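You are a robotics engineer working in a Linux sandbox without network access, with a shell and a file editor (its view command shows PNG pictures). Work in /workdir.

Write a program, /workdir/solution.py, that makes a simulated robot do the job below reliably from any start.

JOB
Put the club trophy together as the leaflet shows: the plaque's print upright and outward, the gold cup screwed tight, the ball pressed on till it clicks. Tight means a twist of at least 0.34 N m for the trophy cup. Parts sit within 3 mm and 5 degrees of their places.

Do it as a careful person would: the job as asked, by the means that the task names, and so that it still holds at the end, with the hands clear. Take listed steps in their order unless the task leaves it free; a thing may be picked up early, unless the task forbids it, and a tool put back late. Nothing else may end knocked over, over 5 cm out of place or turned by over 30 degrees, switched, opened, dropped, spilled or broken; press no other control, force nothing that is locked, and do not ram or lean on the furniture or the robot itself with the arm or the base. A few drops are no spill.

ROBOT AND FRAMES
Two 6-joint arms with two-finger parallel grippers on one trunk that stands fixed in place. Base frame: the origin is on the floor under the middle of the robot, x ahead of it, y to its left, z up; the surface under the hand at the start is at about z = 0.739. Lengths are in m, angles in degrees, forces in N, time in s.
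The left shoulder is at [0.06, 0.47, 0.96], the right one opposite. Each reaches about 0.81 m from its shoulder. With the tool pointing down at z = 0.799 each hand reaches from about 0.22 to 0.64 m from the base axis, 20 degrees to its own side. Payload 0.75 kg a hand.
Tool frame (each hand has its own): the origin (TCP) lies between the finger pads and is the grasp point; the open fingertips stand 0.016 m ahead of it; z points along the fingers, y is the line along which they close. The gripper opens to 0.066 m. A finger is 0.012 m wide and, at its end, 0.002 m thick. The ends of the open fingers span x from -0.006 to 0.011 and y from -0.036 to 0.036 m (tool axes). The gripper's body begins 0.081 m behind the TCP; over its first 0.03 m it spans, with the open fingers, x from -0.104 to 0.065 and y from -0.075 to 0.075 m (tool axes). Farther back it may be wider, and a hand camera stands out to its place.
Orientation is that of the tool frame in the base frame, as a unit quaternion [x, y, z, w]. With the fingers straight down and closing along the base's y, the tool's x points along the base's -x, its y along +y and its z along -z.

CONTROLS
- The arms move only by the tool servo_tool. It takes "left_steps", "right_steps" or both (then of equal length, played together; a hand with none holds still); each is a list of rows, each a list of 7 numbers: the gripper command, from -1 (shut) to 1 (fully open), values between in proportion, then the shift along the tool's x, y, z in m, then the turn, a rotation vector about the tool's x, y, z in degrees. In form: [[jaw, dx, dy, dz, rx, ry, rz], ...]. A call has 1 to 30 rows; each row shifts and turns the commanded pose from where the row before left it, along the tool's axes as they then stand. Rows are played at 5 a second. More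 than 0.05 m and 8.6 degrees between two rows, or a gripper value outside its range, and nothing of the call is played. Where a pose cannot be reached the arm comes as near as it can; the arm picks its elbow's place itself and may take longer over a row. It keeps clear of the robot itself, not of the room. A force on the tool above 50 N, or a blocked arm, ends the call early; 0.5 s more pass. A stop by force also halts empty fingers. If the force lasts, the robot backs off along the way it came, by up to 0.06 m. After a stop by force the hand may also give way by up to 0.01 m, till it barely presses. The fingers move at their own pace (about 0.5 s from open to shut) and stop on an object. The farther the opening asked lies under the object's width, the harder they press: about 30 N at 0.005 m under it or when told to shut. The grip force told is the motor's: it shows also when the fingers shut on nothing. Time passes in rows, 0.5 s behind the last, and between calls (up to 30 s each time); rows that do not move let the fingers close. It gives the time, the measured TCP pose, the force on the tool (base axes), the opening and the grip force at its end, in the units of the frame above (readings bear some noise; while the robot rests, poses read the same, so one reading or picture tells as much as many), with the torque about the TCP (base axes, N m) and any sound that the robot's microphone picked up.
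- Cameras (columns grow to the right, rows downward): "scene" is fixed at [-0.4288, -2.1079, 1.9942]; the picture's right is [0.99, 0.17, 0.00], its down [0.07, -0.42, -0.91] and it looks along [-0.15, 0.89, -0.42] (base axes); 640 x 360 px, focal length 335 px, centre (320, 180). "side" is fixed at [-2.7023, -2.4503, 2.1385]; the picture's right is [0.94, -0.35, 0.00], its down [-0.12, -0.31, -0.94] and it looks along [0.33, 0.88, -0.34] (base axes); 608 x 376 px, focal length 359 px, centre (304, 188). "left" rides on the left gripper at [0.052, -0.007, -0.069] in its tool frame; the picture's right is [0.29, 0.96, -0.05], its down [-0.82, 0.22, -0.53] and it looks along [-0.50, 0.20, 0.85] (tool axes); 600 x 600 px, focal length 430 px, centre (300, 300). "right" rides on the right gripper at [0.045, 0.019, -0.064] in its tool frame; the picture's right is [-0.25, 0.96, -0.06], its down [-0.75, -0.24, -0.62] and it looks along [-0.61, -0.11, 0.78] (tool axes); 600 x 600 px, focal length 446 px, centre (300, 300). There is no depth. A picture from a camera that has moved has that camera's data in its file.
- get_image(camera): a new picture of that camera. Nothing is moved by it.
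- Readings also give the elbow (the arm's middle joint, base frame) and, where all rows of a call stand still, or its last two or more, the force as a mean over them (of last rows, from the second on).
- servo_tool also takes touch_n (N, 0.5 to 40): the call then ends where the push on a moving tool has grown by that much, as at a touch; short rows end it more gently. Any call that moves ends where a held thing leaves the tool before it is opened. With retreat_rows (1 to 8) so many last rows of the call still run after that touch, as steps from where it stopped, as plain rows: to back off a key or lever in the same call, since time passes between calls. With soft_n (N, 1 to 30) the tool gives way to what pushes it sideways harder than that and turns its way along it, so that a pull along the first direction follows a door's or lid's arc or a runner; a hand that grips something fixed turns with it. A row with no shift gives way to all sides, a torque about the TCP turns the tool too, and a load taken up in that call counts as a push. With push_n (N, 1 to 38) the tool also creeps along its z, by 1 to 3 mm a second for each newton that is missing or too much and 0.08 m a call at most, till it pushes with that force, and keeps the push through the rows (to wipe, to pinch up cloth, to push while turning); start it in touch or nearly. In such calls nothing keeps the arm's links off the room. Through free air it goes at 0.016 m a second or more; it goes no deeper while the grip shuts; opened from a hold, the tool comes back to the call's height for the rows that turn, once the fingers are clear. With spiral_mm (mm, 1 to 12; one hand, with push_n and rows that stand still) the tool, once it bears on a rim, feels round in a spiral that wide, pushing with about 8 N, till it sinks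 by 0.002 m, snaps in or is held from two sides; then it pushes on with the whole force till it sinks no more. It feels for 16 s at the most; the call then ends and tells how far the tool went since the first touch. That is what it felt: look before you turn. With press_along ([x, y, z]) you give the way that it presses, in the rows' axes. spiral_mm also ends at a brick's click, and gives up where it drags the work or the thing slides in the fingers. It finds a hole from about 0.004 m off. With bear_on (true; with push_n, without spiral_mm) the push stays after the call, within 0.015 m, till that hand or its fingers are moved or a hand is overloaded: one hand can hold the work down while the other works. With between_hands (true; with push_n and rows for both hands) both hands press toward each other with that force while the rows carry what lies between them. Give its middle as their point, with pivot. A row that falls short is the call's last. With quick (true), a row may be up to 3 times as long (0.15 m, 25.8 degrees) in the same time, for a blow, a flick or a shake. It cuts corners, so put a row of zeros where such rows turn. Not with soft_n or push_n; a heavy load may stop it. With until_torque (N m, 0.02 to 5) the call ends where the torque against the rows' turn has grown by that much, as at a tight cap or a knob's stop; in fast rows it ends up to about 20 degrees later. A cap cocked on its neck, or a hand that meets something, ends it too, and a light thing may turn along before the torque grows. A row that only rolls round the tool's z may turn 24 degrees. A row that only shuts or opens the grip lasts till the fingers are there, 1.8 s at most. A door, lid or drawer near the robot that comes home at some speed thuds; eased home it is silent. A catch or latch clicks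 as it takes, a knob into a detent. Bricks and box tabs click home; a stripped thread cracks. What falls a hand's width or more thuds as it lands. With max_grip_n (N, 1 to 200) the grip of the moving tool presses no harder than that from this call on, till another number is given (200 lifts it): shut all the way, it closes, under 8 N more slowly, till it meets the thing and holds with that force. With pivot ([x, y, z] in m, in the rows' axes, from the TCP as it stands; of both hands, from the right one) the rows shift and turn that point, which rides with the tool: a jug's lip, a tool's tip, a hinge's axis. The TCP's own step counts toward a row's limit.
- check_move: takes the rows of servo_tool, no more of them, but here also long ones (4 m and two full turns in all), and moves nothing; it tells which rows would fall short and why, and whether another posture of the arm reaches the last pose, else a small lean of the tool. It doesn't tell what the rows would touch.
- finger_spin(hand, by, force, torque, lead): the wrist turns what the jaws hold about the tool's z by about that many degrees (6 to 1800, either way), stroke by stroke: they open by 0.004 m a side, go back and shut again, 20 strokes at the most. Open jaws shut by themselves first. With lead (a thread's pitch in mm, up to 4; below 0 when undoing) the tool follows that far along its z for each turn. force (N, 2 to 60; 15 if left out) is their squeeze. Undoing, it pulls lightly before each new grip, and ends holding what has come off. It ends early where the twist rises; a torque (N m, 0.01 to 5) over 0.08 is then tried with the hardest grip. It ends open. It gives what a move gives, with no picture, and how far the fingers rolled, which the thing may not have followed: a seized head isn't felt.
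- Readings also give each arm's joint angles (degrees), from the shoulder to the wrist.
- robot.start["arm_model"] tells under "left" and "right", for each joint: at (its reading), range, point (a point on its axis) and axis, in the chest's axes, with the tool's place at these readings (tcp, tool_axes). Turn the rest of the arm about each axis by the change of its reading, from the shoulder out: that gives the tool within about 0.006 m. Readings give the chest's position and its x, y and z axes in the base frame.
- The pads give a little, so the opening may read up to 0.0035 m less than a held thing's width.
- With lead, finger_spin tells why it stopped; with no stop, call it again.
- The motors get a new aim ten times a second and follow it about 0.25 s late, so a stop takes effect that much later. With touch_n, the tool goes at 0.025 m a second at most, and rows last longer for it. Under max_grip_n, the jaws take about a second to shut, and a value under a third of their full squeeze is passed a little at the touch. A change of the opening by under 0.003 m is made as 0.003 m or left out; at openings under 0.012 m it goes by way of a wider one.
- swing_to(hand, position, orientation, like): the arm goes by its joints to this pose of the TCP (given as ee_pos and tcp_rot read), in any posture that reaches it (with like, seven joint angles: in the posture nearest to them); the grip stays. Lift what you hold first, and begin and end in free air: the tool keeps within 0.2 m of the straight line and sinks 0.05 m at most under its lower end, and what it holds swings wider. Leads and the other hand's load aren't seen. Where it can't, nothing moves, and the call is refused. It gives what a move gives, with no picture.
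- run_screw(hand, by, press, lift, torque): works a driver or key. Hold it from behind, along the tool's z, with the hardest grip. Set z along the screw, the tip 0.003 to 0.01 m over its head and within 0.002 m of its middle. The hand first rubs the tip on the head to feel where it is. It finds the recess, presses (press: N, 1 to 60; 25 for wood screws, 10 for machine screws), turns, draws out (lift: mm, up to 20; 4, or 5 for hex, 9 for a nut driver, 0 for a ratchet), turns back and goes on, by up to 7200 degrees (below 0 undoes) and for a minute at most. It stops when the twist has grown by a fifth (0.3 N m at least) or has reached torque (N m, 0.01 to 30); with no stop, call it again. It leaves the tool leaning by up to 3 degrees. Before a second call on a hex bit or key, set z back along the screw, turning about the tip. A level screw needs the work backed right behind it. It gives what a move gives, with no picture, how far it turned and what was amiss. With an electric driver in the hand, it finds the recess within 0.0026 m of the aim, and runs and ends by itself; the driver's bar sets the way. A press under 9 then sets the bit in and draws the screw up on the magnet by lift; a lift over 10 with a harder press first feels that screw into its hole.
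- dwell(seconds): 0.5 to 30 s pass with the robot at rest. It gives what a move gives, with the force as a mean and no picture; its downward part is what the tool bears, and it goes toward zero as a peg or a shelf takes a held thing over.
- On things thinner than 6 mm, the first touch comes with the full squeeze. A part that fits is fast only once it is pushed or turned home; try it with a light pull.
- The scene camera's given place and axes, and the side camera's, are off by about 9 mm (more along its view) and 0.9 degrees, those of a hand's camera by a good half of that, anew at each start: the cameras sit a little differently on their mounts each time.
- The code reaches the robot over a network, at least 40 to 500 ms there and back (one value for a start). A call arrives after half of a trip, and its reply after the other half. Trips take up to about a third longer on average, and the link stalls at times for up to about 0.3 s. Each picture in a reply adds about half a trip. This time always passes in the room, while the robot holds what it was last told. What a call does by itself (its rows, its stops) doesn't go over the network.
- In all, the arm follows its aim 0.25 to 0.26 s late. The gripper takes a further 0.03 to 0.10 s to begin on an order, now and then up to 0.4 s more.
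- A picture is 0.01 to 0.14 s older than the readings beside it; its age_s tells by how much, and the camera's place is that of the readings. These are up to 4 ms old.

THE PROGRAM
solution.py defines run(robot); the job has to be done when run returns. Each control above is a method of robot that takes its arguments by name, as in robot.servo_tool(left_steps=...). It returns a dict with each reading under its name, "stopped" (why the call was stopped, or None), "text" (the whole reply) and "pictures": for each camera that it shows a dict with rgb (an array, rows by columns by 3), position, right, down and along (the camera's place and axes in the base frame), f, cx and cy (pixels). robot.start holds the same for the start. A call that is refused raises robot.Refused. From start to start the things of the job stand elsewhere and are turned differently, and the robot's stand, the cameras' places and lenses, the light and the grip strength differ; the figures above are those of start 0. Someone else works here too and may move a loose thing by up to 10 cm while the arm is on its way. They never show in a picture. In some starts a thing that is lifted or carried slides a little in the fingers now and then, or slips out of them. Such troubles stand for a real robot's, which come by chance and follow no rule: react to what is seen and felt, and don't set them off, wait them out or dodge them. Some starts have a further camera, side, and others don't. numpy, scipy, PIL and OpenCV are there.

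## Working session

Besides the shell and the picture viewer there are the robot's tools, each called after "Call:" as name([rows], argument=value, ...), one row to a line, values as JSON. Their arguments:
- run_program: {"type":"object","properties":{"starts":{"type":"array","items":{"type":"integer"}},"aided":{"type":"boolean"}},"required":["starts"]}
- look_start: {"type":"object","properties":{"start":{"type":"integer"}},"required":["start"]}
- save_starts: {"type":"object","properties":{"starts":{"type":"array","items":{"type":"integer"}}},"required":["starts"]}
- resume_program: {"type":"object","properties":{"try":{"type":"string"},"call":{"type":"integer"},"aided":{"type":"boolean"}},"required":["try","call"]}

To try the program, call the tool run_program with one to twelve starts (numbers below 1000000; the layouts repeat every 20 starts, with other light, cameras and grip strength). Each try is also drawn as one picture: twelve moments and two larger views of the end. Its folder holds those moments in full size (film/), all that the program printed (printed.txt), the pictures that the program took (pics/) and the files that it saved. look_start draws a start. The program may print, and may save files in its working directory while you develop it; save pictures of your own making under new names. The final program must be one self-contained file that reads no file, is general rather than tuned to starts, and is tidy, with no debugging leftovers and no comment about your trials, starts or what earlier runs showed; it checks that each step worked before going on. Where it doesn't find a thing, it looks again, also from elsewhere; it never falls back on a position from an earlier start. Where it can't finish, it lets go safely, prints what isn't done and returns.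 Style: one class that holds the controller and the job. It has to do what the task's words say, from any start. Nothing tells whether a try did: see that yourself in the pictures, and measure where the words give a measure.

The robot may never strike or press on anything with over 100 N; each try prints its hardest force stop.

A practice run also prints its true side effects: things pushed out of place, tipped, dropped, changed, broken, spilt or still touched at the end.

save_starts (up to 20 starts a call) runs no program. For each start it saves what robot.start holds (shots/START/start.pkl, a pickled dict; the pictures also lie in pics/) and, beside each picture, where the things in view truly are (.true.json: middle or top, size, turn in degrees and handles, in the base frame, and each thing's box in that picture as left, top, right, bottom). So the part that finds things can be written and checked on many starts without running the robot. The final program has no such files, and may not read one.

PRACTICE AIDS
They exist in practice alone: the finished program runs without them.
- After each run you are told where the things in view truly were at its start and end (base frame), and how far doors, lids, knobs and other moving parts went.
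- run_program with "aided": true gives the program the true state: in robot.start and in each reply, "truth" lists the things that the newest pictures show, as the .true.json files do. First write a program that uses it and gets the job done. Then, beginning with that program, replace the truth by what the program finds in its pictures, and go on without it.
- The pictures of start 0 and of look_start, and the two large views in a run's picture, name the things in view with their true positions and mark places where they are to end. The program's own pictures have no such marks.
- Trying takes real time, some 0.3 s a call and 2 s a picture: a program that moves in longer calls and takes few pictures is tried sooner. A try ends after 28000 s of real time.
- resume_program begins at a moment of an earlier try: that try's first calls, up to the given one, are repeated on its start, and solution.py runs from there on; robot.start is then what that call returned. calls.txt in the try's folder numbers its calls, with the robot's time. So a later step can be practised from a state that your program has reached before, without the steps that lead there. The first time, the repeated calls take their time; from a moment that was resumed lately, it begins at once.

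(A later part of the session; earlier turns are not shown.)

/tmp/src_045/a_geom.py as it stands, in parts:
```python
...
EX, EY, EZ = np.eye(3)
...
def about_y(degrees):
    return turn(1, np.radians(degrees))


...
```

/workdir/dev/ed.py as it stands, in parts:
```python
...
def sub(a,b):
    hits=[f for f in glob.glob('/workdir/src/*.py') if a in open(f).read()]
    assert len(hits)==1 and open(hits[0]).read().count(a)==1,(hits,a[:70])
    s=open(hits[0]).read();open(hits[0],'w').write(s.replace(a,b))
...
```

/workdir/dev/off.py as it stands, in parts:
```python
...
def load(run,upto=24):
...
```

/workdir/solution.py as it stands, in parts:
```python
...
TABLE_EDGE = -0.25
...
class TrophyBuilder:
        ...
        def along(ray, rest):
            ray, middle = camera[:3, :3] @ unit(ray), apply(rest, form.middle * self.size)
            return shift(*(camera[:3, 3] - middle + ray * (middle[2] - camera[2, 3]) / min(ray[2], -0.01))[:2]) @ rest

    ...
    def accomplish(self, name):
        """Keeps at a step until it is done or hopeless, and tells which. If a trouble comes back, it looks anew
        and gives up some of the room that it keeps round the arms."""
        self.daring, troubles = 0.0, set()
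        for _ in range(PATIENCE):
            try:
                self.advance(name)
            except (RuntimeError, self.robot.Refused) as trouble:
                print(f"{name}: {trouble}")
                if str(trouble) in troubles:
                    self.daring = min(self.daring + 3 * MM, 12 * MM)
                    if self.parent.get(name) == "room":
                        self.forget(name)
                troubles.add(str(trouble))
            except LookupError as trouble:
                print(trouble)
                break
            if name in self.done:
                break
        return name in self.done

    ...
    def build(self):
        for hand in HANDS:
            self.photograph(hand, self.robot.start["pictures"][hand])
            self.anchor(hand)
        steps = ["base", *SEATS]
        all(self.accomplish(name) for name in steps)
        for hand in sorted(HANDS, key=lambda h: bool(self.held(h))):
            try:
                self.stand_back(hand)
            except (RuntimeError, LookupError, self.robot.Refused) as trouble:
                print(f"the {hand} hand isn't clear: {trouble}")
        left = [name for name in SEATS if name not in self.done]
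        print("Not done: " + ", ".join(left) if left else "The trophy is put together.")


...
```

```bash
cd /workdir && awk 'length>130{print FILENAME": "FNR": "$0}' src/*.py; grep -n "EX\b" src/*.py; cat dev/build.py
```

```text
src/c_parts.py: 111:                   poses=np.array([T @ shift(x * MM, 0, z * MM) @ frame @ about_y(180 + lean) for (_, (x, z, _)), lean, T in rows]),
src/i_handling.py: 59:         return [spots[i] for i in cost.argsort() if room[i] > 0.005 and -0.58 < along[i] < 0.12 and TABLE_EDGE + 0.06 < behind[i] < 0]
src/a_geom.py:15:EX, EY, EZ = np.eye(3)
# build.py [suffix files...] -> solution.py
import sys,glob
parts=[open(f).read().rstrip('\n') for f in sorted(glob.glob('/workdir/src/*.py'))+sys.argv[1:]]
out=parts[0]
for p in parts[1:]: out+=('\n\n' if p.startswith('    ') else '\n\n\n')+p
open('/workdir/solution.py','w').write(out+'\n');compile(out,'solution.py','exec');print(out.count('\n')+1,'lines')
```

```bash
cd /workdir && python - <<'EOF'
exec(open('dev/ed.py').read())
sub('EX, EY, EZ = np.eye(3)','EY, EZ = np.eye(3)[1:]')
sub('''about_y(180 + lean) for (_, (x, z, _)), lean, T in rows]),''','''about_y(180 + lean)
                                  for (_, (x, z, _)), lean, T in rows]),''')
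sub('''        return [spots[i] for i in cost.argsort() if room[i] > 0.005 and -0.58 < along[i] < 0.12 and TABLE_EDGE + 0.06 < behind[i] < 0]''',
'''        return [spots[i] for i in cost.argsort()
                if room[i] > 0.005 and -0.58 < along[i] < 0.12 and TABLE_EDGE + 0.06 < behind[i] < 0]''')
sub('except (RuntimeError, self.robot.Refused) as trouble','except (RuntimeError, ValueError, self.robot.Refused) as trouble')
sub('except (RuntimeError, LookupError, self.robot.Refused) as trouble','except (RuntimeError, ValueError, LookupError, self.robot.Refused) as trouble')
s=open('src/a_geom.py').read()
if not s.startswith('"""'):
    open('src/a_geom.py','w').write('''"""Puts the club trophy together: plaque, column, disc, cup, ball and two cues, in the leaflet's order.

The hands' cameras find the parts by fitting their shapes to the pictures. One hand carries a part to its seat
while the other watches. The cup is screwed till the wrist feels it tight, and the ball is pressed till it clicks.
"""
'''+s)
EOF
python dev/build.py && head -8 solution.py && rm -rf /tmp/src_045 && cp -r src /tmp/src_045 && cp solution.py /tmp/solution_045.py && md5sum solution.py
```

```text
2139 lines
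"""Puts the club trophy together: plaque, column, disc, cup, ball and two cues, in the leaflet's order.

The hands' cameras find the parts by fitting their shapes to the pictures. One hand carries a part to its seat
while the other watches. The cup is screwed till the wrist feels it tight, and the ball is pressed till it clicks.
"""
import copy
import itertools
from types import SimpleNamespace as Record
26ac3beb1047ab7266c9623cff9f5588  solution.py
```

Call:
run_program(starts=[106,107,108,109,110,111,112,113,114,115])

```text
start 106: the program ran to its end; ended at 1055 s after 542 calls; force stops 0; side effects: none; picture: runs/045_start106/film.png
truly, at the start (base frame, m): trophy base middle [0.365, -0.009, 0.801], turned 13.0 degrees; model cue middle [0.398, -0.183, 0.831], turned -94.0 degrees; model cue middle [0.394, -0.24, 0.831], turned -94.0 degrees; trophy column middle [0.362, 0.287, 0.769], turned 54.0 degrees; marble disc middle [0.234, 0.086, 0.744], turned -3.0 degrees; plaque middle [0.266, -0.202, 0.769], turned -94.0 degrees; trophy cup middle [0.249, 0.202, 0.769], turned 119.0 degrees; ball finial middle [0.223, -0.164, 0.758], turned 82.0 degrees; trophy leaflet middle [0.626, 0.228, 0.873], turned -95.0 degrees; wiring chart middle [0.582, -0.217, 0.873], turned 86.0 degrees
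truly, at the end (base frame, m): trophy base middle [0.308, -0.021, 0.801], turned 10.0 degrees; model cue middle [0.291, 0.011, 0.864], turned 174.0 degrees; model cue middle [0.311, 0.033, 0.864], turned -169.0 degrees; trophy column middle [0.31, -0.031, 0.81], turned 12.0 degrees; marble disc middle [0.31, -0.031, 0.848], turned 138.0 degrees; plaque middle [0.318, -0.08, 0.769], turned 9.0 degrees; trophy cup middle [0.31, -0.03, 0.885], turned 136.0 degrees; ball finial middle [0.31, -0.031, 0.929], turned -103.0 degrees; polisher leaflet middle [0.564, -0.553, 0.873], turned -4.0 degrees; wiring chart middle [0.582, -0.217, 0.873], turned 86.0 degrees
The trophy is put together.

start 107: the program ran to its end; ended at 1263 s after 534 calls; force stops 0; side effects: none; picture: runs/045_start107/film.png
truly, at the start (base frame, m): trophy base middle [0.432, 0.017, 0.796], turned -90.0 degrees; model cue middle [0.55, -0.209, 0.826], turned -85.0 degrees; model cue middle [0.554, -0.265, 0.826], turned -85.0 degrees; trophy column middle [0.412, 0.186, 0.764], turned -46.0 degrees; marble disc middle [0.335, 0.192, 0.739], turned -89.0 degrees; plaque middle [0.422, -0.245, 0.764], turned -85.0 degrees; trophy cup middle [0.406, 0.346, 0.764], turned 2.0 degrees; ball finial middle [0.49, -0.271, 0.753], turned -51.0 degrees; trophy leaflet middle [0.704, 0.224, 0.869], turned -85.0 degrees; wiring chart middle [0.737, -0.215, 0.869], turned 95.0 degrees
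truly, at the end (base frame, m): trophy base middle [0.372, -0.054, 0.796], turned -87.0 degrees; model cue middle [0.405, -0.04, 0.858], turned 147.0 degrees; model cue middle [0.425, -0.062, 0.858], turned 14.0 degrees; trophy column middle [0.363, -0.054, 0.805], turned -72.0 degrees; marble disc middle [0.363, -0.054, 0.842], turned -153.0 degrees; plaque middle [0.313, -0.058, 0.764], turned -87.0 degrees; trophy cup middle [0.363, -0.054, 0.879], turned 139.0 degrees; ball finial middle [0.363, -0.055, 0.922], turned -89.0 degrees
column: the column isn't where it was
ball: the ball isn't where it was
The trophy is put together.

start 108: the program ran to its end; ended at 966 s after 490 calls; force stops 0; side effects: none; picture: runs/045_start108/film.png
truly, at the start (base frame, m): trophy base middle [0.397, -0.069, 0.797], turned -113.0 degrees; model cue middle [0.52, -0.257, 0.824], turned -94.0 degrees; model cue middle [0.516, -0.31, 0.824], turned -94.0 degrees; trophy column middle [0.458, 0.092, 0.766], turned -27.0 degrees; marble disc middle [0.413, 0.189, 0.743], turned -52.0 degrees; plaque middle [0.388, -0.272, 0.766], turned -94.0 degrees; trophy cup middle [0.569, 0.063, 0.766], turned -103.0 degrees; ball finial middle [0.332, -0.273, 0.751], turned 148.0 degrees; trophy leaflet middle [0.723, 0.158, 0.867], turned -95.0 degrees; wiring chart middle [0.704, -0.287, 0.867], turned 86.0 degrees
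truly, at the end (base frame, m): trophy base middle [0.381, -0.082, 0.797], turned -113.0 degrees; model cue middle [0.414, -0.084, 0.855], turned -76.0 degrees; model cue middle [0.422, -0.111, 0.855], turned 9.0 degrees; trophy column middle [0.372, -0.079, 0.805], turned -106.0 degrees; marble disc middle [0.372, -0.079, 0.84], turned 44.0 degrees; plaque middle [0.33, -0.06, 0.766], turned -113.0 degrees; trophy cup middle [0.373, -0.078, 0.875], turned -19.0 degrees; ball finial middle [0.373, -0.079, 0.915], turned -53.0 degrees
The trophy is put together.

start 109: the program ran to its end; ended at 962 s after 511 calls; force stops 0; side effects: none; picture: runs/045_start109/film.png
truly, at the start (base frame, m): trophy base middle [0.37, -0.088, 0.801], turned -107.0 degrees; model cue middle [0.387, -0.251, 0.831], turned -95.0 degrees; model cue middle [0.381, -0.309, 0.831], turned -95.0 degrees; trophy column middle [0.375, 0.095, 0.767], turned -71.0 degrees; marble disc middle [0.247, -0.025, 0.742], turned 91.0 degrees; plaque middle [0.255, -0.267, 0.767], turned -95.0 degrees; trophy cup middle [0.403, 0.26, 0.767], turned 153.0 degrees; ball finial middle [0.342, -0.195, 0.756], turned 109.0 degrees; wiring chart middle [0.57, -0.292, 0.86], turned 85.0 degrees; trophy leaflet middle [0.611, 0.134, 0.86], turned -94.0 degrees; polisher leaflet middle [0.542, -0.627, 0.86], turned -5.0 degrees
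truly, at the end (base frame, m): trophy base middle [0.366, -0.087, 0.801], turned -111.0 degrees; model cue middle [0.402, -0.089, 0.864], turned -75.0 degrees; model cue middle [0.411, -0.118, 0.864], turned -1.0 degrees; trophy column middle [0.356, -0.084, 0.809], turned -148.0 degrees; marble disc middle [0.356, -0.084, 0.847], turned -92.0 degrees; plaque middle [0.308, -0.065, 0.767], turned -111.0 degrees; trophy cup middle [0.356, -0.084, 0.885], turned -62.0 degrees; ball finial middle [0.356, -0.084, 0.93], turned -142.0 degrees; wiring chart middle [0.57, -0.292, 0.86], turned 85.0 degrees
The trophy is put together.

start 110: the program ran to its end; ended at 1167 s after 516 calls; force stops 0; side effects: none; picture: runs/045_start110/film.png
truly, at the start (base frame, m): trophy base middle [0.477, -0.041, 0.806], turned 123.0 degrees; model cue middle [0.502, -0.268, 0.835], turned -97.0 degrees; model cue middle [0.495, -0.323, 0.835], turned -97.0 degrees; trophy column middle [0.571, 0.138, 0.774], turned -158.0 degrees; marble disc middle [0.368, 0.192, 0.75], turned 75.0 degrees; plaque middle [0.37, -0.278, 0.774], turned -97.0 degrees; trophy cup middle [0.469, 0.202, 0.774], turned 97.0 degrees; ball finial middle [0.48, -0.475, 0.764], turned -164.0 degrees; trophy leaflet middle [0.738, 0.119, 0.879], turned -96.0 degrees
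truly, at the end (base frame, m): trophy base middle [0.382, -0.113, 0.806], turned 120.0 degrees; model cue middle [0.359, -0.14, 0.867], turned 145.0 degrees; model cue middle [0.332, -0.129, 0.867], turned 63.0 degrees; trophy column middle [0.391, -0.108, 0.815], turned 166.0 degrees; marble disc middle [0.391, -0.109, 0.851], turned -66.0 degrees; plaque middle [0.433, -0.083, 0.774], turned 120.0 degrees; trophy cup middle [0.39, -0.108, 0.887], turned 85.0 degrees; ball finial middle [0.39, -0.108, 0.93], turned 137.0 degrees
base: the base isn't where it was
The trophy is put together.

start 111: the program ran to its end; ended at 1058 s after 538 calls; force stops 0; side effects: none; picture: runs/045_start111/film.png
truly, at the start (base frame, m): trophy base middle [0.3, 0.057, 0.801], turned -7.0 degrees; model cue middle [0.364, -0.256, 0.83], turned -94.0 degrees; model cue middle [0.36, -0.31, 0.83], turned -94.0 degrees; trophy column middle [0.315, 0.194, 0.77], turned -74.0 degrees; marble disc middle [0.403, 0.15, 0.746], turned 96.0 degrees; trophy cup middle [0.366, -0.184, 0.77], turned 127.0 degrees; ball finial middle [0.306, -0.405, 0.755], turned 138.0 degrees; wiring chart middle [0.548, -0.29, 0.864], turned 86.0 degrees; trophy leaflet middle [0.585, 0.151, 0.864], turned -89.0 degrees
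truly, at the end (base frame, m): trophy base middle [0.304, 0.063, 0.801], turned -18.0 degrees; model cue middle [0.304, 0.097, 0.861], turned 62.0 degrees; model cue middle [0.331, 0.107, 0.862], turned 20.0 degrees; trophy column middle [0.302, 0.054, 0.81], turned -132.0 degrees; marble disc middle [0.301, 0.054, 0.846], turned 4.0 degrees; plaque middle [0.286, 0.009, 0.77], turned -18.0 degrees; trophy cup middle [0.301, 0.054, 0.882], turned 43.0 degrees; ball finial middle [0.301, 0.054, 0.923], turned -130.0 degrees; wiring chart middle [0.548, -0.29, 0.864], turned 86.0 degrees
cup: the right arm has no free way
The trophy is put together.

start 112: the program ran to its end; ended at 1019 s after 516 calls; force stops 0; side effects: none; picture: runs/045_start112/film.png
truly, at the start (base frame, m): trophy base middle [0.409, -0.019, 0.81], turned 157.0 degrees; model cue middle [0.502, -0.259, 0.838], turned -92.0 degrees; model cue middle [0.5, -0.314, 0.838], turned -92.0 degrees; trophy column middle [0.52, 0.164, 0.779], turned -118.0 degrees; marble disc middle [0.377, 0.239, 0.755], turned -141.0 degrees; plaque middle [0.371, -0.279, 0.779], turned -92.0 degrees; trophy cup middle [0.439, 0.142, 0.779], turned -141.0 degrees; ball finial middle [0.315, -0.283, 0.768], turned 108.0 degrees; wiring chart middle [0.687, -0.286, 0.884], turned 88.0 degrees; trophy leaflet middle [0.707, 0.143, 0.884], turned -92.0 degrees
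truly, at the end (base frame, m): trophy base middle [0.365, -0.098, 0.81], turned 154.0 degrees; model cue middle [0.362, -0.132, 0.87], turned 154.0 degrees; model cue middle [0.333, -0.138, 0.87], turned -102.0 degrees; trophy column middle [0.369, -0.09, 0.819], turned -118.0 degrees; marble disc middle [0.37, -0.089, 0.854], turned 122.0 degrees; plaque middle [0.391, -0.046, 0.779], turned 154.0 degrees; trophy cup middle [0.37, -0.089, 0.89], turned 78.0 degrees; ball finial middle [0.37, -0.09, 0.932], turned -91.0 degrees
The trophy is put together.

start 113: the program ran to its end; ended at 991 s after 493 calls; force stops 0; side effects: none; picture: runs/045_start113/film.png
truly, at the start (base frame, m): trophy base middle [0.472, 0.047, 0.79], turned -109.0 degrees; model cue middle [0.502, -0.162, 0.817], turned -94.0 degrees; model cue middle [0.498, -0.214, 0.817], turned -94.0 degrees; trophy column middle [0.358, 0.151, 0.76], turned -73.0 degrees; marble disc middle [0.453, 0.381, 0.737], turned 70.0 degrees; plaque middle [0.371, -0.174, 0.76], turned -94.0 degrees; trophy cup middle [0.464, 0.163, 0.76], turned 106.0 degrees; ball finial middle [0.309, -0.188, 0.746], turned 118.0 degrees; trophy leaflet middle [0.722, 0.234, 0.867], turned -94.0 degrees
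truly, at the end (base frame, m): trophy base middle [0.351, -0.044, 0.79], turned -99.0 degrees; model cue middle [0.383, -0.038, 0.847], turned 171.0 degrees; model cue middle [0.397, -0.063, 0.847], turned -39.0 degrees; trophy column middle [0.343, -0.043, 0.798], turned -111.0 degrees; marble disc middle [0.342, -0.043, 0.832], turned 162.0 degrees; plaque middle [0.297, -0.035, 0.76], turned -99.0 degrees; trophy cup middle [0.342, -0.043, 0.866], turned 90.0 degrees; ball finial middle [0.342, -0.043, 0.906], turned -57.0 degrees
The trophy is put together.

start 114: the program ran to its end; ended at 1113 s after 558 calls; force stops 0; side effects: none; picture: runs/045_start114/film.png
truly, at the start (base frame, m): trophy base middle [0.362, -0.022, 0.801], turned 15.0 degrees; model cue middle [0.421, -0.254, 0.828], turned -91.0 degrees; model cue middle [0.421, -0.308, 0.828], turned -91.0 degrees; trophy column middle [0.242, 0.314, 0.771], turned 77.0 degrees; marble disc middle [0.424, 0.226, 0.747], turned -100.0 degrees; plaque middle [0.291, -0.276, 0.771], turned -91.0 degrees; trophy cup middle [0.407, 0.096, 0.771], turned 137.0 degrees; ball finial middle [0.379, -0.294, 0.76], turned 24.0 degrees; wiring chart middle [0.607, -0.275, 0.868], turned 89.0 degrees; trophy leaflet middle [0.62, 0.146, 0.868], turned -91.0 degrees
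truly, at the end (base frame, m): trophy base middle [0.319, -0.038, 0.801], turned 5.0 degrees; model cue middle [0.305, -0.008, 0.859], turned -37.0 degrees; model cue middle [0.325, 0.011, 0.859], turned 109.0 degrees; trophy column middle [0.32, -0.048, 0.809], turned -166.0 degrees; marble disc middle [0.32, -0.047, 0.844], turned 95.0 degrees; plaque middle [0.325, -0.094, 0.771], turned 5.0 degrees; trophy cup middle [0.32, -0.048, 0.879], turned 49.0 degrees; ball finial middle [0.319, -0.048, 0.919], turned 177.0 degrees
The trophy is put together.

start 115: the program ran to its end; ended at 1203 s after 567 calls; force stops 0; side effects: none; picture: runs/045_start115/film.png
truly, at the start (base frame, m): trophy base middle [0.277, -0.082, 0.796], turned 166.0 degrees; model cue middle [0.385, -0.241, 0.826], turned -94.0 degrees; model cue middle [0.381, -0.299, 0.826], turned -94.0 degrees; trophy column middle [0.351, 0.187, 0.763], turned -89.0 degrees; marble disc middle [0.353, 0.288, 0.737], turned 101.0 degrees; plaque middle [0.253, -0.26, 0.763], turned -94.0 degrees; trophy cup middle [0.331, 0.039, 0.763], turned 30.0 degrees; ball finial middle [0.274, -0.324, 0.751], turned 173.0 degrees; wiring chart middle [0.569, -0.277, 0.867], turned 86.0 degrees; trophy leaflet middle [0.601, 0.152, 0.867], turned -94.0 degrees
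truly, at the end (base frame, m): trophy base middle [0.309, -0.075, 0.796], turned 163.0 degrees; model cue middle [0.311, -0.111, 0.859], turned -174.0 degrees; model cue middle [0.282, -0.122, 0.859], turned -89.0 degrees; trophy column middle [0.312, -0.066, 0.805], turned -161.0 degrees; marble disc middle [0.311, -0.066, 0.842], turned -172.0 degrees; plaque middle [0.326, -0.017, 0.763], turned 163.0 degrees; trophy cup middle [0.312, -0.066, 0.88], turned -8.0 degrees; ball finial middle [0.311, -0.066, 0.924], turned -122.0 degrees; wiring chart middle [0.569, -0.277, 0.867], turned 86.0 degrees
ball: the ball has turned in the fingers
The trophy is put together.
```

```bash
cd /workdir; ls runs/045_start107 runs/045_start107/film; ls runs/045_start107/pics | tail -6; ls runs/045_start107/pics | wc -l; f=$(ls runs/045_start107/pics/*.json | tail -1); cat $f | head -c 700; echo; tail -3 runs/045_start107/calls.txt
```

```text
runs/045_start107:
calls.txt
film
film.png
pics
printed.txt
solution.py

runs/045_start107/film:
00_0s.png
01_48s.png
02_104s.png
03_159s.png
04_232s.png
05_295s.png
06_409s.png
07_511s.png
08_705s.png
09_980s.png
10_1086s.png
11_1263s.png
577_left.json
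577_left.png
580_left.json
580_left.png
584_left.json
584_left.png
264
{"position": [0.4507, 0.1538, 1.0211], "right": [-0.9912, -0.059, 0.1185], "down": [-0.1212, 0.7647, -0.6329], "along": [-0.0532, -0.6417, -0.7651], "f": 382.1, "cx": 300.0, "cy": 300.0, "age_s": 0.016}
532 1251.8 s get_image
533 1257.7 s servo_tool
534 1262.4 s servo_tool
```

View /workdir/runs/045_start107/film.png

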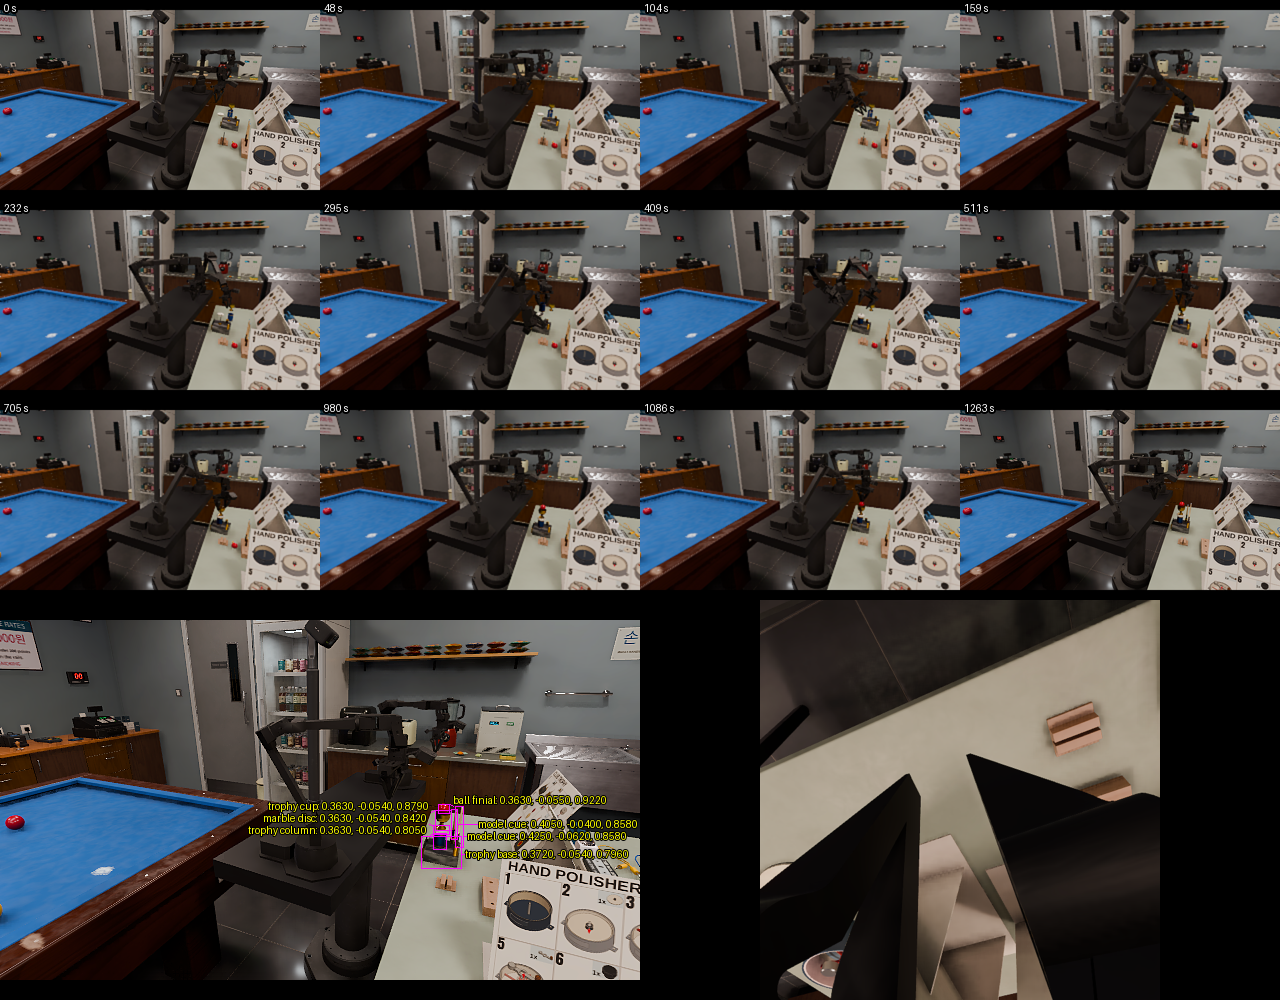

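```bash
cd /workdir && cat > dev/prints.py <<'EOF'
import sys,glob,json,numpy as np,cv2
run=sys.argv[1];P=eval(sys.argv[2]);tiles=[]
for s,(x,y,z,a) in P.items():
    a=np.radians(a);c=np.array([x,y,z]);ex=np.array([np.cos(a),np.sin(a),0]);n=np.array([np.sin(a),-np.cos(a),0])
    fs=[f for f in sorted(glob.glob(f'runs/{run}_start{s}/pics/*.json')) if 'left' in f or 'right' in f];best=(-1,None,None)
    u,v=np.meshgrid(np.linspace(-.07,.07,280),np.linspace(.06,-.06,240));pts=c+u[...,None]*ex+v[...,None]*np.array([0,0,1])
    for f in fs[int(len(fs)*float(sys.argv[3])):]:
        j=json.load(open(f));e=np.array(j['position']);R=np.array([j['right'],j['down'],j['along']]);q=(pts-e)@R.T
        d=np.linalg.norm(e-c);face=(e-c)@n/d
        if face<0.1 or q[...,2].min()<0.02: continue
        px=(q[...,:2]/q[...,2:]*j['f']+300).astype(np.float32)
        im=cv2.remap(cv2.imread(f[:-4]+'png'),px[...,0],px[...,1],cv2.INTER_CUBIC)
        m=im[75:165,70:210].astype(float);gold=((m[...,2]>1.3*m[...,0])&(m[...,2]>40)).mean()
        sc=face/d*gold**2
        if sc>best[0]:best=sc,im,f
    im=best[1] if best[1] is not None else np.zeros((240,280,3),np.uint8)
    cv2.putText(im,f"{s} {(best[2] or '').split('/')[-1][:-5]}",(3,14),0,.5,(0,255,255),1);tiles.append(im)
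tiles+=[tiles[0]*0]*(-len(tiles)%5)
cv2.imwrite('/tmp/m.png',np.vstack([np.hstack(tiles[i:i+5]) for i in range(0,len(tiles),5)]));print('ok')
EOF
python dev/prints.py 045 "{106:(.318,-.08,.769,9),107:(.313,-.058,.764,-87),108:(.33,-.06,.766,-113),109:(.308,-.065,.767,-111),110:(.433,-.083,.774,120),111:(.286,.009,.77,-18),112:(.391,-.046,.779,154),113:(.297,-.035,.76,-99),114:(.325,-.094,.771,5),115:(.326,-.017,.763,163)}" 0.33
```

```text
ok
```

View /tmp/m.png

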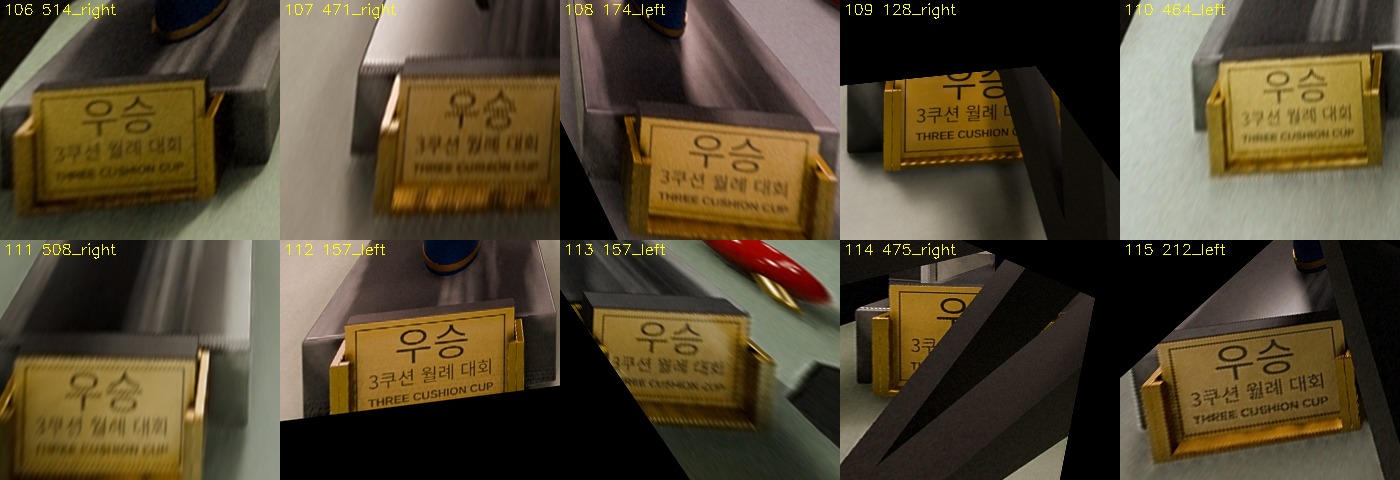

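```bash
cd /workdir && python - <<'EOF'
import glob,cv2,numpy as np
def sheet(fs,cols,size,out):
    t=[]
    for f in fs:
        im=cv2.resize(cv2.imread(f),(size,size),interpolation=cv2.INTER_AREA);cv2.putText(im,f.split('start')[1][:3]+' '+f.split('/')[-1][:5],(2,12),0,.42,(0,255,255),1);t.append(im)
    t+=[t[0]*0]*(-len(t)%cols)
    cv2.imwrite(out,np.vstack([np.hstack(t[i:i+cols]) for i in range(0,len(t),cols)]))
P=lambda s:[f for f in sorted(glob.glob(f'runs/045_start{s}/pics/*.png')) if 'left' in f or 'right' in f]
sheet([P(s)[-1] for s in range(106,116)],5,280,'/tmp/ends.png')
p=P(107);print(len(p));sheet(p[28:48]+p[68:108],10,150,'/tmp/s107.png')
EOF
grep -il "thud\|left the tool" runs/045_start*/calls.txt runs/045_start*/printed.txt
```

```text
130
```

View /tmp/ends.png

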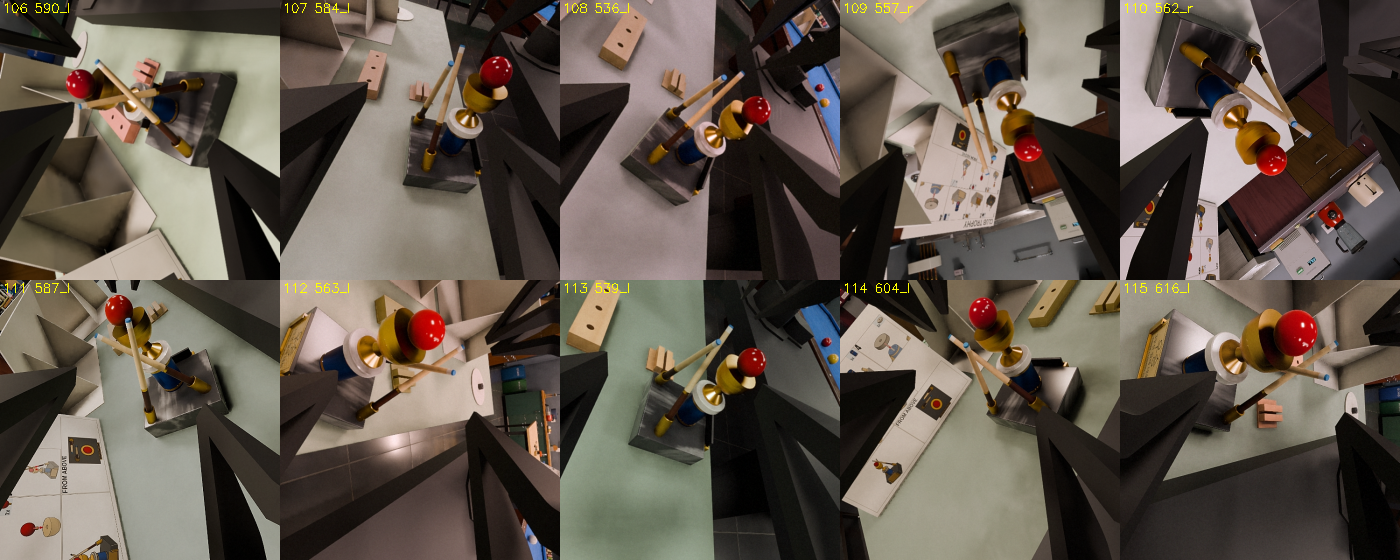

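View /tmp/s107.png

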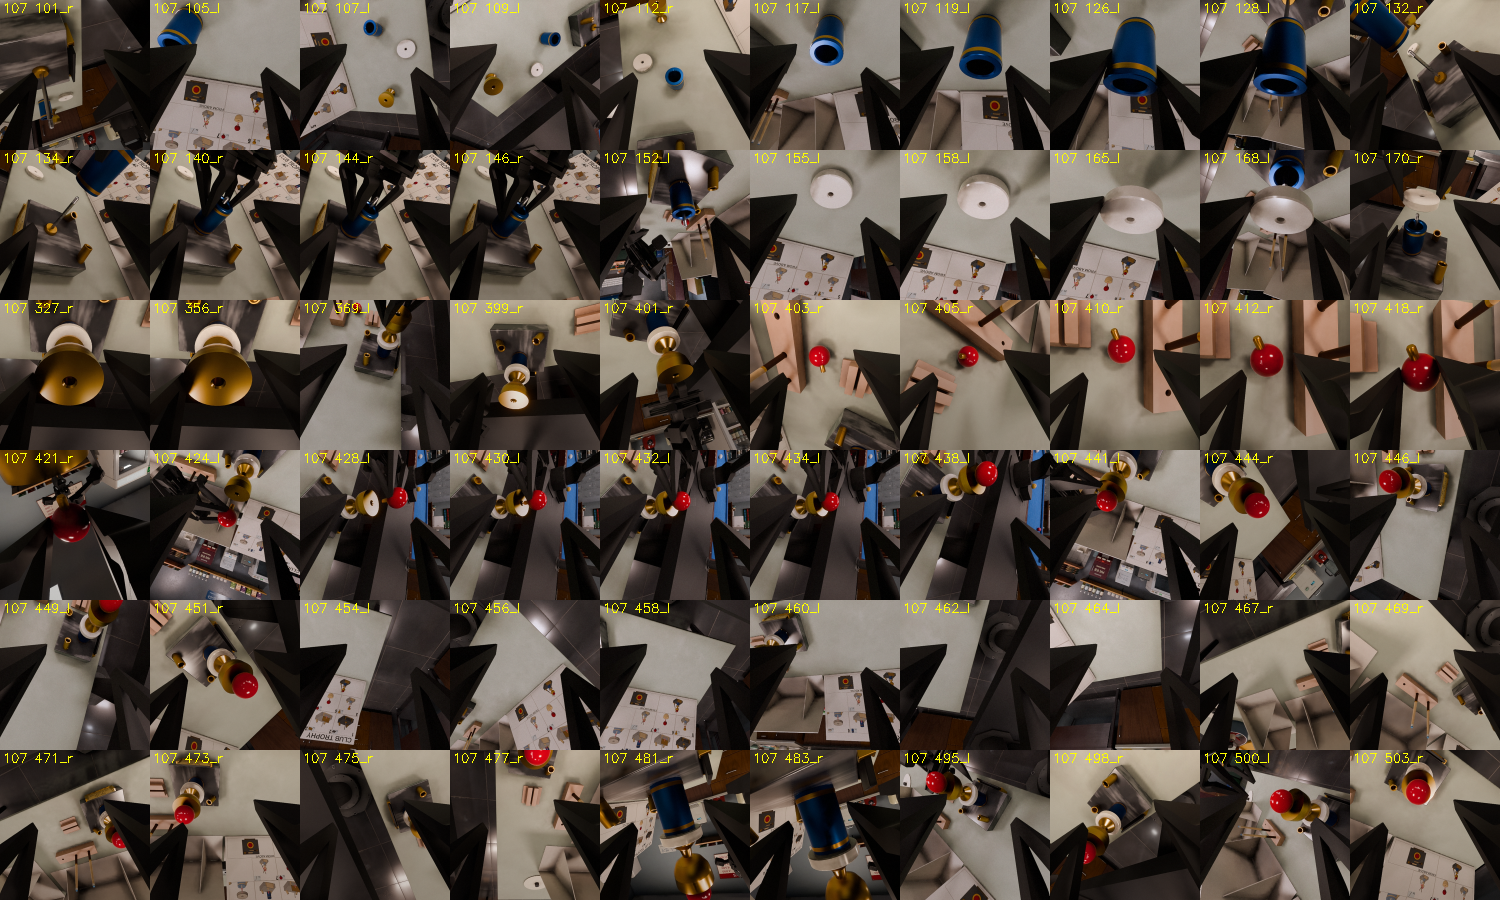

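Call:
run_program(starts=[116,117,118,119,120,121,122,123,124,125])

```text
start 116: the program ran to its end; ended at 1457 s after 660 calls; force stops 0; side effects: none; picture: runs/046_start116/film.png
truly, at the start (base frame, m): trophy base middle [0.475, 0.062, 0.794], turned 9.0 degrees; model cue middle [0.517, -0.167, 0.823], turned -89.0 degrees; model cue middle [0.518, -0.222, 0.823], turned -89.0 degrees; trophy column middle [0.331, 0.101, 0.762], turned 76.0 degrees; marble disc middle [0.318, 0.338, 0.738], turned 59.0 degrees; plaque middle [0.387, -0.194, 0.762], turned -89.0 degrees; trophy cup middle [0.333, 0.193, 0.762], turned 8.0 degrees; ball finial middle [0.567, -0.312, 0.749], turned 172.0 degrees; trophy leaflet middle [0.7, 0.245, 0.867], turned -89.0 degrees; wiring chart middle [0.703, -0.185, 0.867], turned 91.0 degrees
truly, at the end (base frame, m): trophy base middle [0.348, -0.06, 0.794], turned -10.0 degrees; model cue middle [0.342, -0.026, 0.855], turned -99.0 degrees; model cue middle [0.368, -0.012, 0.855], turned 106.0 degrees; trophy column middle [0.346, -0.07, 0.802], turned -33.0 degrees; marble disc middle [0.346, -0.069, 0.839], turned 153.0 degrees; plaque middle [0.338, -0.118, 0.762], turned -10.0 degrees; trophy cup middle [0.346, -0.069, 0.875], turned -35.0 degrees; ball finial middle [0.347, -0.069, 0.917], turned -11.0 degrees
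plaque: the plaque isn't where it was
plaque: the base isn't where it was
The trophy is put together.

start 117: the program ran to its end; ended at 1172 s after 514 calls; force stops 0; side effects: none; picture: runs/046_start117/film.png
truly, at the start (base frame, m): trophy base middle [0.471, 0.066, 0.797], turned -72.0 degrees; model cue middle [0.526, -0.082, 0.824], turned -85.0 degrees; model cue middle [0.53, -0.134, 0.824], turned -85.0 degrees; trophy column middle [0.481, 0.266, 0.767], turned -135.0 degrees; marble disc middle [0.345, 0.23, 0.743], turned -176.0 degrees; plaque middle [0.398, -0.116, 0.767], turned -85.0 degrees; trophy cup middle [0.33, 0.091, 0.767], turned 125.0 degrees; ball finial middle [0.473, -0.118, 0.756], turned -80.0 degrees; trophy leaflet middle [0.697, 0.356, 0.862], turned -85.0 degrees
truly, at the end (base frame, m): trophy base middle [0.354, 0.062, 0.797], turned -81.0 degrees; model cue middle [0.383, 0.078, 0.855], turned -120.0 degrees; model cue middle [0.404, 0.059, 0.855], turned -81.0 degrees; trophy column middle [0.344, 0.061, 0.805], turned -46.0 degrees; marble disc middle [0.345, 0.06, 0.84], turned -166.0 degrees; plaque middle [0.299, 0.053, 0.767], turned -81.0 degrees; trophy cup middle [0.345, 0.061, 0.875], turned -147.0 degrees; ball finial middle [0.345, 0.06, 0.915], turned -115.0 degrees
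The trophy is put together.

start 118: the program ran to its end; ended at 467 s after 170 calls; force stops 0; side effects: none; picture: runs/046_start118/film.png
truly, at the start (base frame, m): trophy base middle [0.418, -0.035, 0.813], turned -107.0 degrees; model cue middle [0.462, -0.155, 0.842], turned -86.0 degrees; model cue middle [0.465, -0.212, 0.842], turned -86.0 degrees; trophy column middle [0.433, 0.134, 0.78], turned 65.0 degrees; marble disc middle [0.31, 0.163, 0.755], turned -97.0 degrees; plaque middle [0.333, -0.19, 0.78], turned -86.0 degrees; trophy cup middle [0.333, 0.375, 0.78], turned -106.0 degrees; ball finial middle [0.265, -0.19, 0.769], turned -113.0 degrees; wiring chart middle [0.649, -0.165, 0.874], turned 94.0 degrees; trophy leaflet middle [0.626, 0.281, 0.874], turned -91.0 degrees
truly, at the end (base frame, m): trophy base middle [0.315, -0.032, 0.813], turned -106.0 degrees; model cue middle [0.462, -0.155, 0.842], turned -86.0 degrees; model cue middle [0.465, -0.212, 0.842], turned -86.0 degrees; trophy column middle [0.433, 0.134, 0.78], turned 65.0 degrees; marble disc middle [0.31, 0.163, 0.755], turned -97.0 degrees; plaque middle [0.256, -0.017, 0.798], turned -107.0 degrees; trophy cup middle [0.333, 0.375, 0.78], turned -106.0 degrees; ball finial middle [0.265, -0.19, 0.769], turned -113.0 degrees
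plaque: the plaque isn't where it was
can't find the plaque
Not done: plaque, column, disc, cup, ball, first cue, second cue

start 119: the program ran to its end; ended at 974 s after 508 calls; force stops 0; side effects: none; picture: runs/046_start119/film.png
truly, at the start (base frame, m): trophy base middle [0.313, 0.009, 0.803], turned 166.0 degrees; model cue middle [0.422, -0.131, 0.833], turned -86.0 degrees; model cue middle [0.426, -0.189, 0.833], turned -86.0 degrees; trophy column middle [0.405, 0.326, 0.77], turned -55.0 degrees; marble disc middle [0.375, 0.16, 0.744], turned -160.0 degrees; plaque middle [0.294, -0.168, 0.77], turned -86.0 degrees; trophy cup middle [0.257, 0.375, 0.77], turned 114.0 degrees; ball finial middle [0.471, -0.065, 0.758], turned -48.0 degrees; wiring chart middle [0.609, -0.141, 0.866], turned 94.0 degrees; trophy leaflet middle [0.568, 0.291, 0.866], turned -79.0 degrees
truly, at the end (base frame, m): trophy base middle [0.295, -0.044, 0.803], turned 162.0 degrees; model cue middle [0.296, -0.079, 0.867], turned -6.0 degrees; model cue middle [0.267, -0.091, 0.866], turned 19.0 degrees; trophy column middle [0.298, -0.034, 0.812], turned 129.0 degrees; marble disc middle [0.298, -0.035, 0.85], turned -131.0 degrees; plaque middle [0.314, 0.015, 0.77], turned 162.0 degrees; trophy cup middle [0.298, -0.034, 0.888], turned 75.0 degrees; ball finial middle [0.298, -0.034, 0.932], turned 71.0 degrees; trophy leaflet middle [0.568, 0.291, 0.866], turned -79.0 degrees
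The trophy is put together.

start 120: the program ran to its end; ended at 1367 s after 596 calls; force stops 0; side effects: none; picture: runs/046_start120/film.png
truly, at the start (base frame, m): trophy base middle [0.543, 0.0, 0.798], turned -161.0 degrees; model cue middle [0.555, -0.18, 0.826], turned -86.0 degrees; model cue middle [0.559, -0.233, 0.826], turned -86.0 degrees; trophy column middle [0.395, 0.108, 0.768], turned 140.0 degrees; marble disc middle [0.466, 0.137, 0.745], turned 81.0 degrees; plaque middle [0.427, -0.211, 0.768], turned -86.0 degrees; trophy cup middle [0.538, 0.235, 0.768], turned 8.0 degrees; ball finial middle [0.424, -0.088, 0.753], turned 99.0 degrees
truly, at the end (base frame, m): trophy base middle [0.392, -0.096, 0.798], turned -158.0 degrees; model cue middle [0.413, -0.121, 0.856], turned 34.0 degrees; model cue middle [0.399, -0.146, 0.857], turned -49.0 degrees; trophy column middle [0.389, -0.088, 0.806], turned 37.0 degrees; marble disc middle [0.388, -0.087, 0.841], turned 135.0 degrees; plaque middle [0.37, -0.044, 0.768], turned -158.0 degrees; trophy cup middle [0.388, -0.088, 0.876], turned -90.0 degrees; ball finial middle [0.388, -0.087, 0.916], turned 115.0 degrees
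plaque: the base isn't where it was
The trophy is put together.

start 121: the program ran to its end; ended at 1107 s after 519 calls; force stops 0; side effects: none; picture: runs/046_start121/film.png
truly, at the start (base frame, m): trophy base middle [0.357, -0.201, 0.797], turned -112.0 degrees; model cue middle [0.433, -0.325, 0.827], turned -94.0 degrees; model cue middle [0.428, -0.383, 0.827], turned -94.0 degrees; trophy column middle [0.386, 0.24, 0.763], turned 86.0 degrees; marble disc middle [0.363, 0.141, 0.738], turned -35.0 degrees; plaque middle [0.301, -0.344, 0.763], turned -94.0 degrees; trophy cup middle [0.403, 0.001, 0.763], turned -138.0 degrees; ball finial middle [0.405, -0.498, 0.752], turned -44.0 degrees; wiring chart middle [0.617, -0.362, 0.859], turned 86.0 degrees; trophy leaflet middle [0.667, 0.069, 0.859], turned -94.0 degrees
truly, at the end (base frame, m): trophy base middle [0.291, -0.095, 0.797], turned -138.0 degrees; model cue middle [0.323, -0.113, 0.861], turned -77.0 degrees; model cue middle [0.319, -0.143, 0.861], turned 30.0 degrees; trophy column middle [0.285, -0.088, 0.806], turned 10.0 degrees; marble disc middle [0.284, -0.088, 0.844], turned -4.0 degrees; plaque middle [0.25, -0.049, 0.763], turned -138.0 degrees; trophy cup middle [0.285, -0.087, 0.883], turned 167.0 degrees; ball finial middle [0.285, -0.088, 0.927], turned -81.0 degrees
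The trophy is put together.

start 122: the program ran to its end; ended at 1247 s after 578 calls; force stops 0; side effects: none; picture: runs/046_start122/film.png
truly, at the start (base frame, m): trophy base middle [0.458, 0.028, 0.805], turned 176.0 degrees; model cue middle [0.505, -0.126, 0.836], turned -85.0 degrees; model cue middle [0.51, -0.185, 0.836], turned -85.0 degrees; trophy column middle [0.323, 0.04, 0.772], turned -84.0 degrees; marble disc middle [0.48, 0.216, 0.746], turned -178.0 degrees; plaque middle [0.378, -0.165, 0.772], turned -85.0 degrees; trophy cup middle [0.33, 0.298, 0.772], turned 8.0 degrees; ball finial middle [0.322, -0.105, 0.76], turned 125.0 degrees; trophy leaflet middle [0.66, 0.315, 0.863], turned -85.0 degrees; wiring chart middle [0.693, -0.135, 0.863], turned 95.0 degrees
truly, at the end (base frame, m): trophy base middle [0.338, -0.029, 0.805], turned 168.0 degrees; model cue middle [0.343, -0.066, 0.87], turned 76.0 degrees; model cue middle [0.314, -0.08, 0.87], turned 147.0 degrees; trophy column middle [0.339, -0.019, 0.814], turned 40.0 degrees; marble disc middle [0.34, -0.02, 0.853], turned 139.0 degrees; plaque middle [0.35, 0.032, 0.772], turned 168.0 degrees; trophy cup middle [0.34, -0.019, 0.892], turned -92.0 degrees; ball finial middle [0.339, -0.019, 0.937], turned 172.0 degrees
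The trophy is put together.

start 123: the program ran to its end; ended at 943 s after 491 calls; force stops 0; side effects: none; picture: runs/046_start123/film.png
truly, at the start (base frame, m): trophy base middle [0.353, 0.09, 0.795], turned 13.0 degrees; model cue middle [0.411, -0.259, 0.824], turned -85.0 degrees; model cue middle [0.415, -0.313, 0.824], turned -85.0 degrees; trophy column middle [0.306, -0.186, 0.764], turned -160.0 degrees; marble disc middle [0.259, 0.184, 0.74], turned -132.0 degrees; plaque middle [0.283, -0.295, 0.764], turned -85.0 degrees; trophy cup middle [0.329, -0.048, 0.764], turned 8.0 degrees; ball finial middle [0.332, -0.401, 0.754], turned -35.0 degrees; trophy leaflet middle [0.55, 0.187, 0.861], turned -77.0 degrees; wiring chart middle [0.598, -0.262, 0.861], turned 95.0 degrees
truly, at the end (base frame, m): trophy base middle [0.292, 0.074, 0.795], turned 8.0 degrees; model cue middle [0.276, 0.104, 0.855], turned 81.0 degrees; model cue middle [0.296, 0.125, 0.855], turned -136.0 degrees; trophy column middle [0.293, 0.065, 0.804], turned 78.0 degrees; marble disc middle [0.293, 0.064, 0.84], turned 174.0 degrees; plaque middle [0.3, 0.018, 0.764], turned 8.0 degrees; trophy cup middle [0.293, 0.065, 0.875], turned -10.0 degrees; ball finial middle [0.294, 0.064, 0.917], turned -54.0 degrees; trophy leaflet middle [0.55, 0.187, 0.861], turned -77.0 degrees; wiring chart middle [0.598, -0.262, 0.861], turned 95.0 degrees
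The trophy is put together.

start 124: the program ran to its end; ended at 1122 s after 562 calls; force stops 0; side effects: none; picture: runs/046_start124/film.png
truly, at the start (base frame, m): trophy base middle [0.446, -0.043, 0.804], turned -68.0 degrees; model cue middle [0.469, -0.191, 0.831], turned -86.0 degrees; model cue middle [0.473, -0.244, 0.831], turned -86.0 degrees; trophy column middle [0.368, 0.114, 0.773], turned -21.0 degrees; marble disc middle [0.281, -0.012, 0.75], turned 49.0 degrees; plaque middle [0.341, -0.224, 0.773], turned -86.0 degrees; trophy cup middle [0.454, 0.214, 0.773], turned 61.0 degrees; ball finial middle [0.27, -0.12, 0.758], turned 52.0 degrees; wiring chart middle [0.656, -0.195, 0.879], turned 94.0 degrees; trophy leaflet middle [0.626, 0.234, 0.879], turned -86.0 degrees
truly, at the end (base frame, m): trophy base middle [0.389, -0.078, 0.804], turned -75.0 degrees; model cue middle [0.417, -0.059, 0.862], turned -16.0 degrees; model cue middle [0.439, -0.076, 0.862], turned -117.0 degrees; trophy column middle [0.38, -0.08, 0.812], turned -70.0 degrees; marble disc middle [0.38, -0.08, 0.847], turned -122.0 degrees; plaque middle [0.335, -0.093, 0.773], turned -75.0 degrees; trophy cup middle [0.38, -0.081, 0.882], turned 100.0 degrees; ball finial middle [0.381, -0.081, 0.923], turned -36.0 degrees
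ball: the ball has turned in the fingers
The trophy is put together.

start 125: the program ran to its end; ended at 1043 s after 551 calls; force stops 0; side effects: none; picture: runs/046_start125/film.png
truly, at the start (base frame, m): trophy base middle [0.383, 0.1, 0.812], turned -37.0 degrees; model cue middle [0.421, -0.096, 0.843], turned -83.0 degrees; model cue middle [0.428, -0.155, 0.843], turned -83.0 degrees; trophy column middle [0.257, -0.02, 0.779], turned 42.0 degrees; marble disc middle [0.319, 0.328, 0.753], turned 6.0 degrees; plaque middle [0.296, -0.14, 0.779], turned -83.0 degrees; trophy cup middle [0.255, 0.203, 0.779], turned 32.0 degrees; trophy leaflet middle [0.562, 0.35, 0.876], turned -80.0 degrees; wiring chart middle [0.609, -0.098, 0.876], turned 97.0 degrees
truly, at the end (base frame, m): trophy base middle [0.334, 0.069, 0.812], turned -43.0 degrees; model cue middle [0.35, 0.103, 0.877], turned -7.0 degrees; model cue middle [0.38, 0.1, 0.877], turned 164.0 degrees; trophy column middle [0.328, 0.061, 0.821], turned -144.0 degrees; marble disc middle [0.327, 0.062, 0.86], turned 20.0 degrees; plaque middle [0.292, 0.023, 0.779], turned -43.0 degrees; trophy cup middle [0.327, 0.062, 0.898], turned -136.0 degrees; ball finial middle [0.327, 0.061, 0.943], turned -68.0 degrees; trophy leaflet middle [0.562, 0.35, 0.876], turned -80.0 degrees
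The trophy is put together.
```

```bash
cd /workdir; cat > dev/sheet.py <<'EOF'
import sys,glob,cv2,numpy as np
run,cols,size,a,b=sys.argv[1],*map(int,sys.argv[2:6])
fs=[f for f in sorted(glob.glob(f'runs/{run}/pics/*.png')) if ('left' in f or 'right' in f) and a<=int(f.split('/')[-1][:3])<=b];t=[]
for f in fs:
    im=cv2.resize(cv2.imread(f),(size,size),interpolation=cv2.INTER_AREA);cv2.putText(im,f.split('/')[-1][:5],(2,12),0,.45,(0,255,255),1);t.append(im)
t+=[t[0]*0]*(-len(t)%cols)
cv2.imwrite('/tmp/m.png',np.vstack([np.hstack(t[i:i+cols]) for i in range(0,len(t),cols)]));print(len(fs))
EOF
ls runs/046_start118/pics | grep png | cut -c1-5 | tr '\n' ' '; python dev/sheet.py 046_start118 5 300 60 135
```

```text
000_l 000_r 000_s 000_s 006_l 008_l 011_l 013_l 016_l 018_l 021_r 023_r 026_r 028_r 031_r 033_r 040_l 042_l 056_r 060_l 062_r 067_r 070_r 075_r 078_r 080_l 084_l 087_l 091_r 092_l 100_l 106_r 108_l 111_r 113_r 115_l 118_r 122_l 124_l 126_l 129_l 131_l 133_l 135_r 138_r 140_r 142_r 144_r 146_r 149_l 152_l 154_l 156_l 158_l 160_l 163_r 165_r 167_r 169_r 171_r 174_r 176_l 179_l 181_l 183_l 185_l 187_l 190_r 192_r 194_r 196_r 198_r 200_r 25
```

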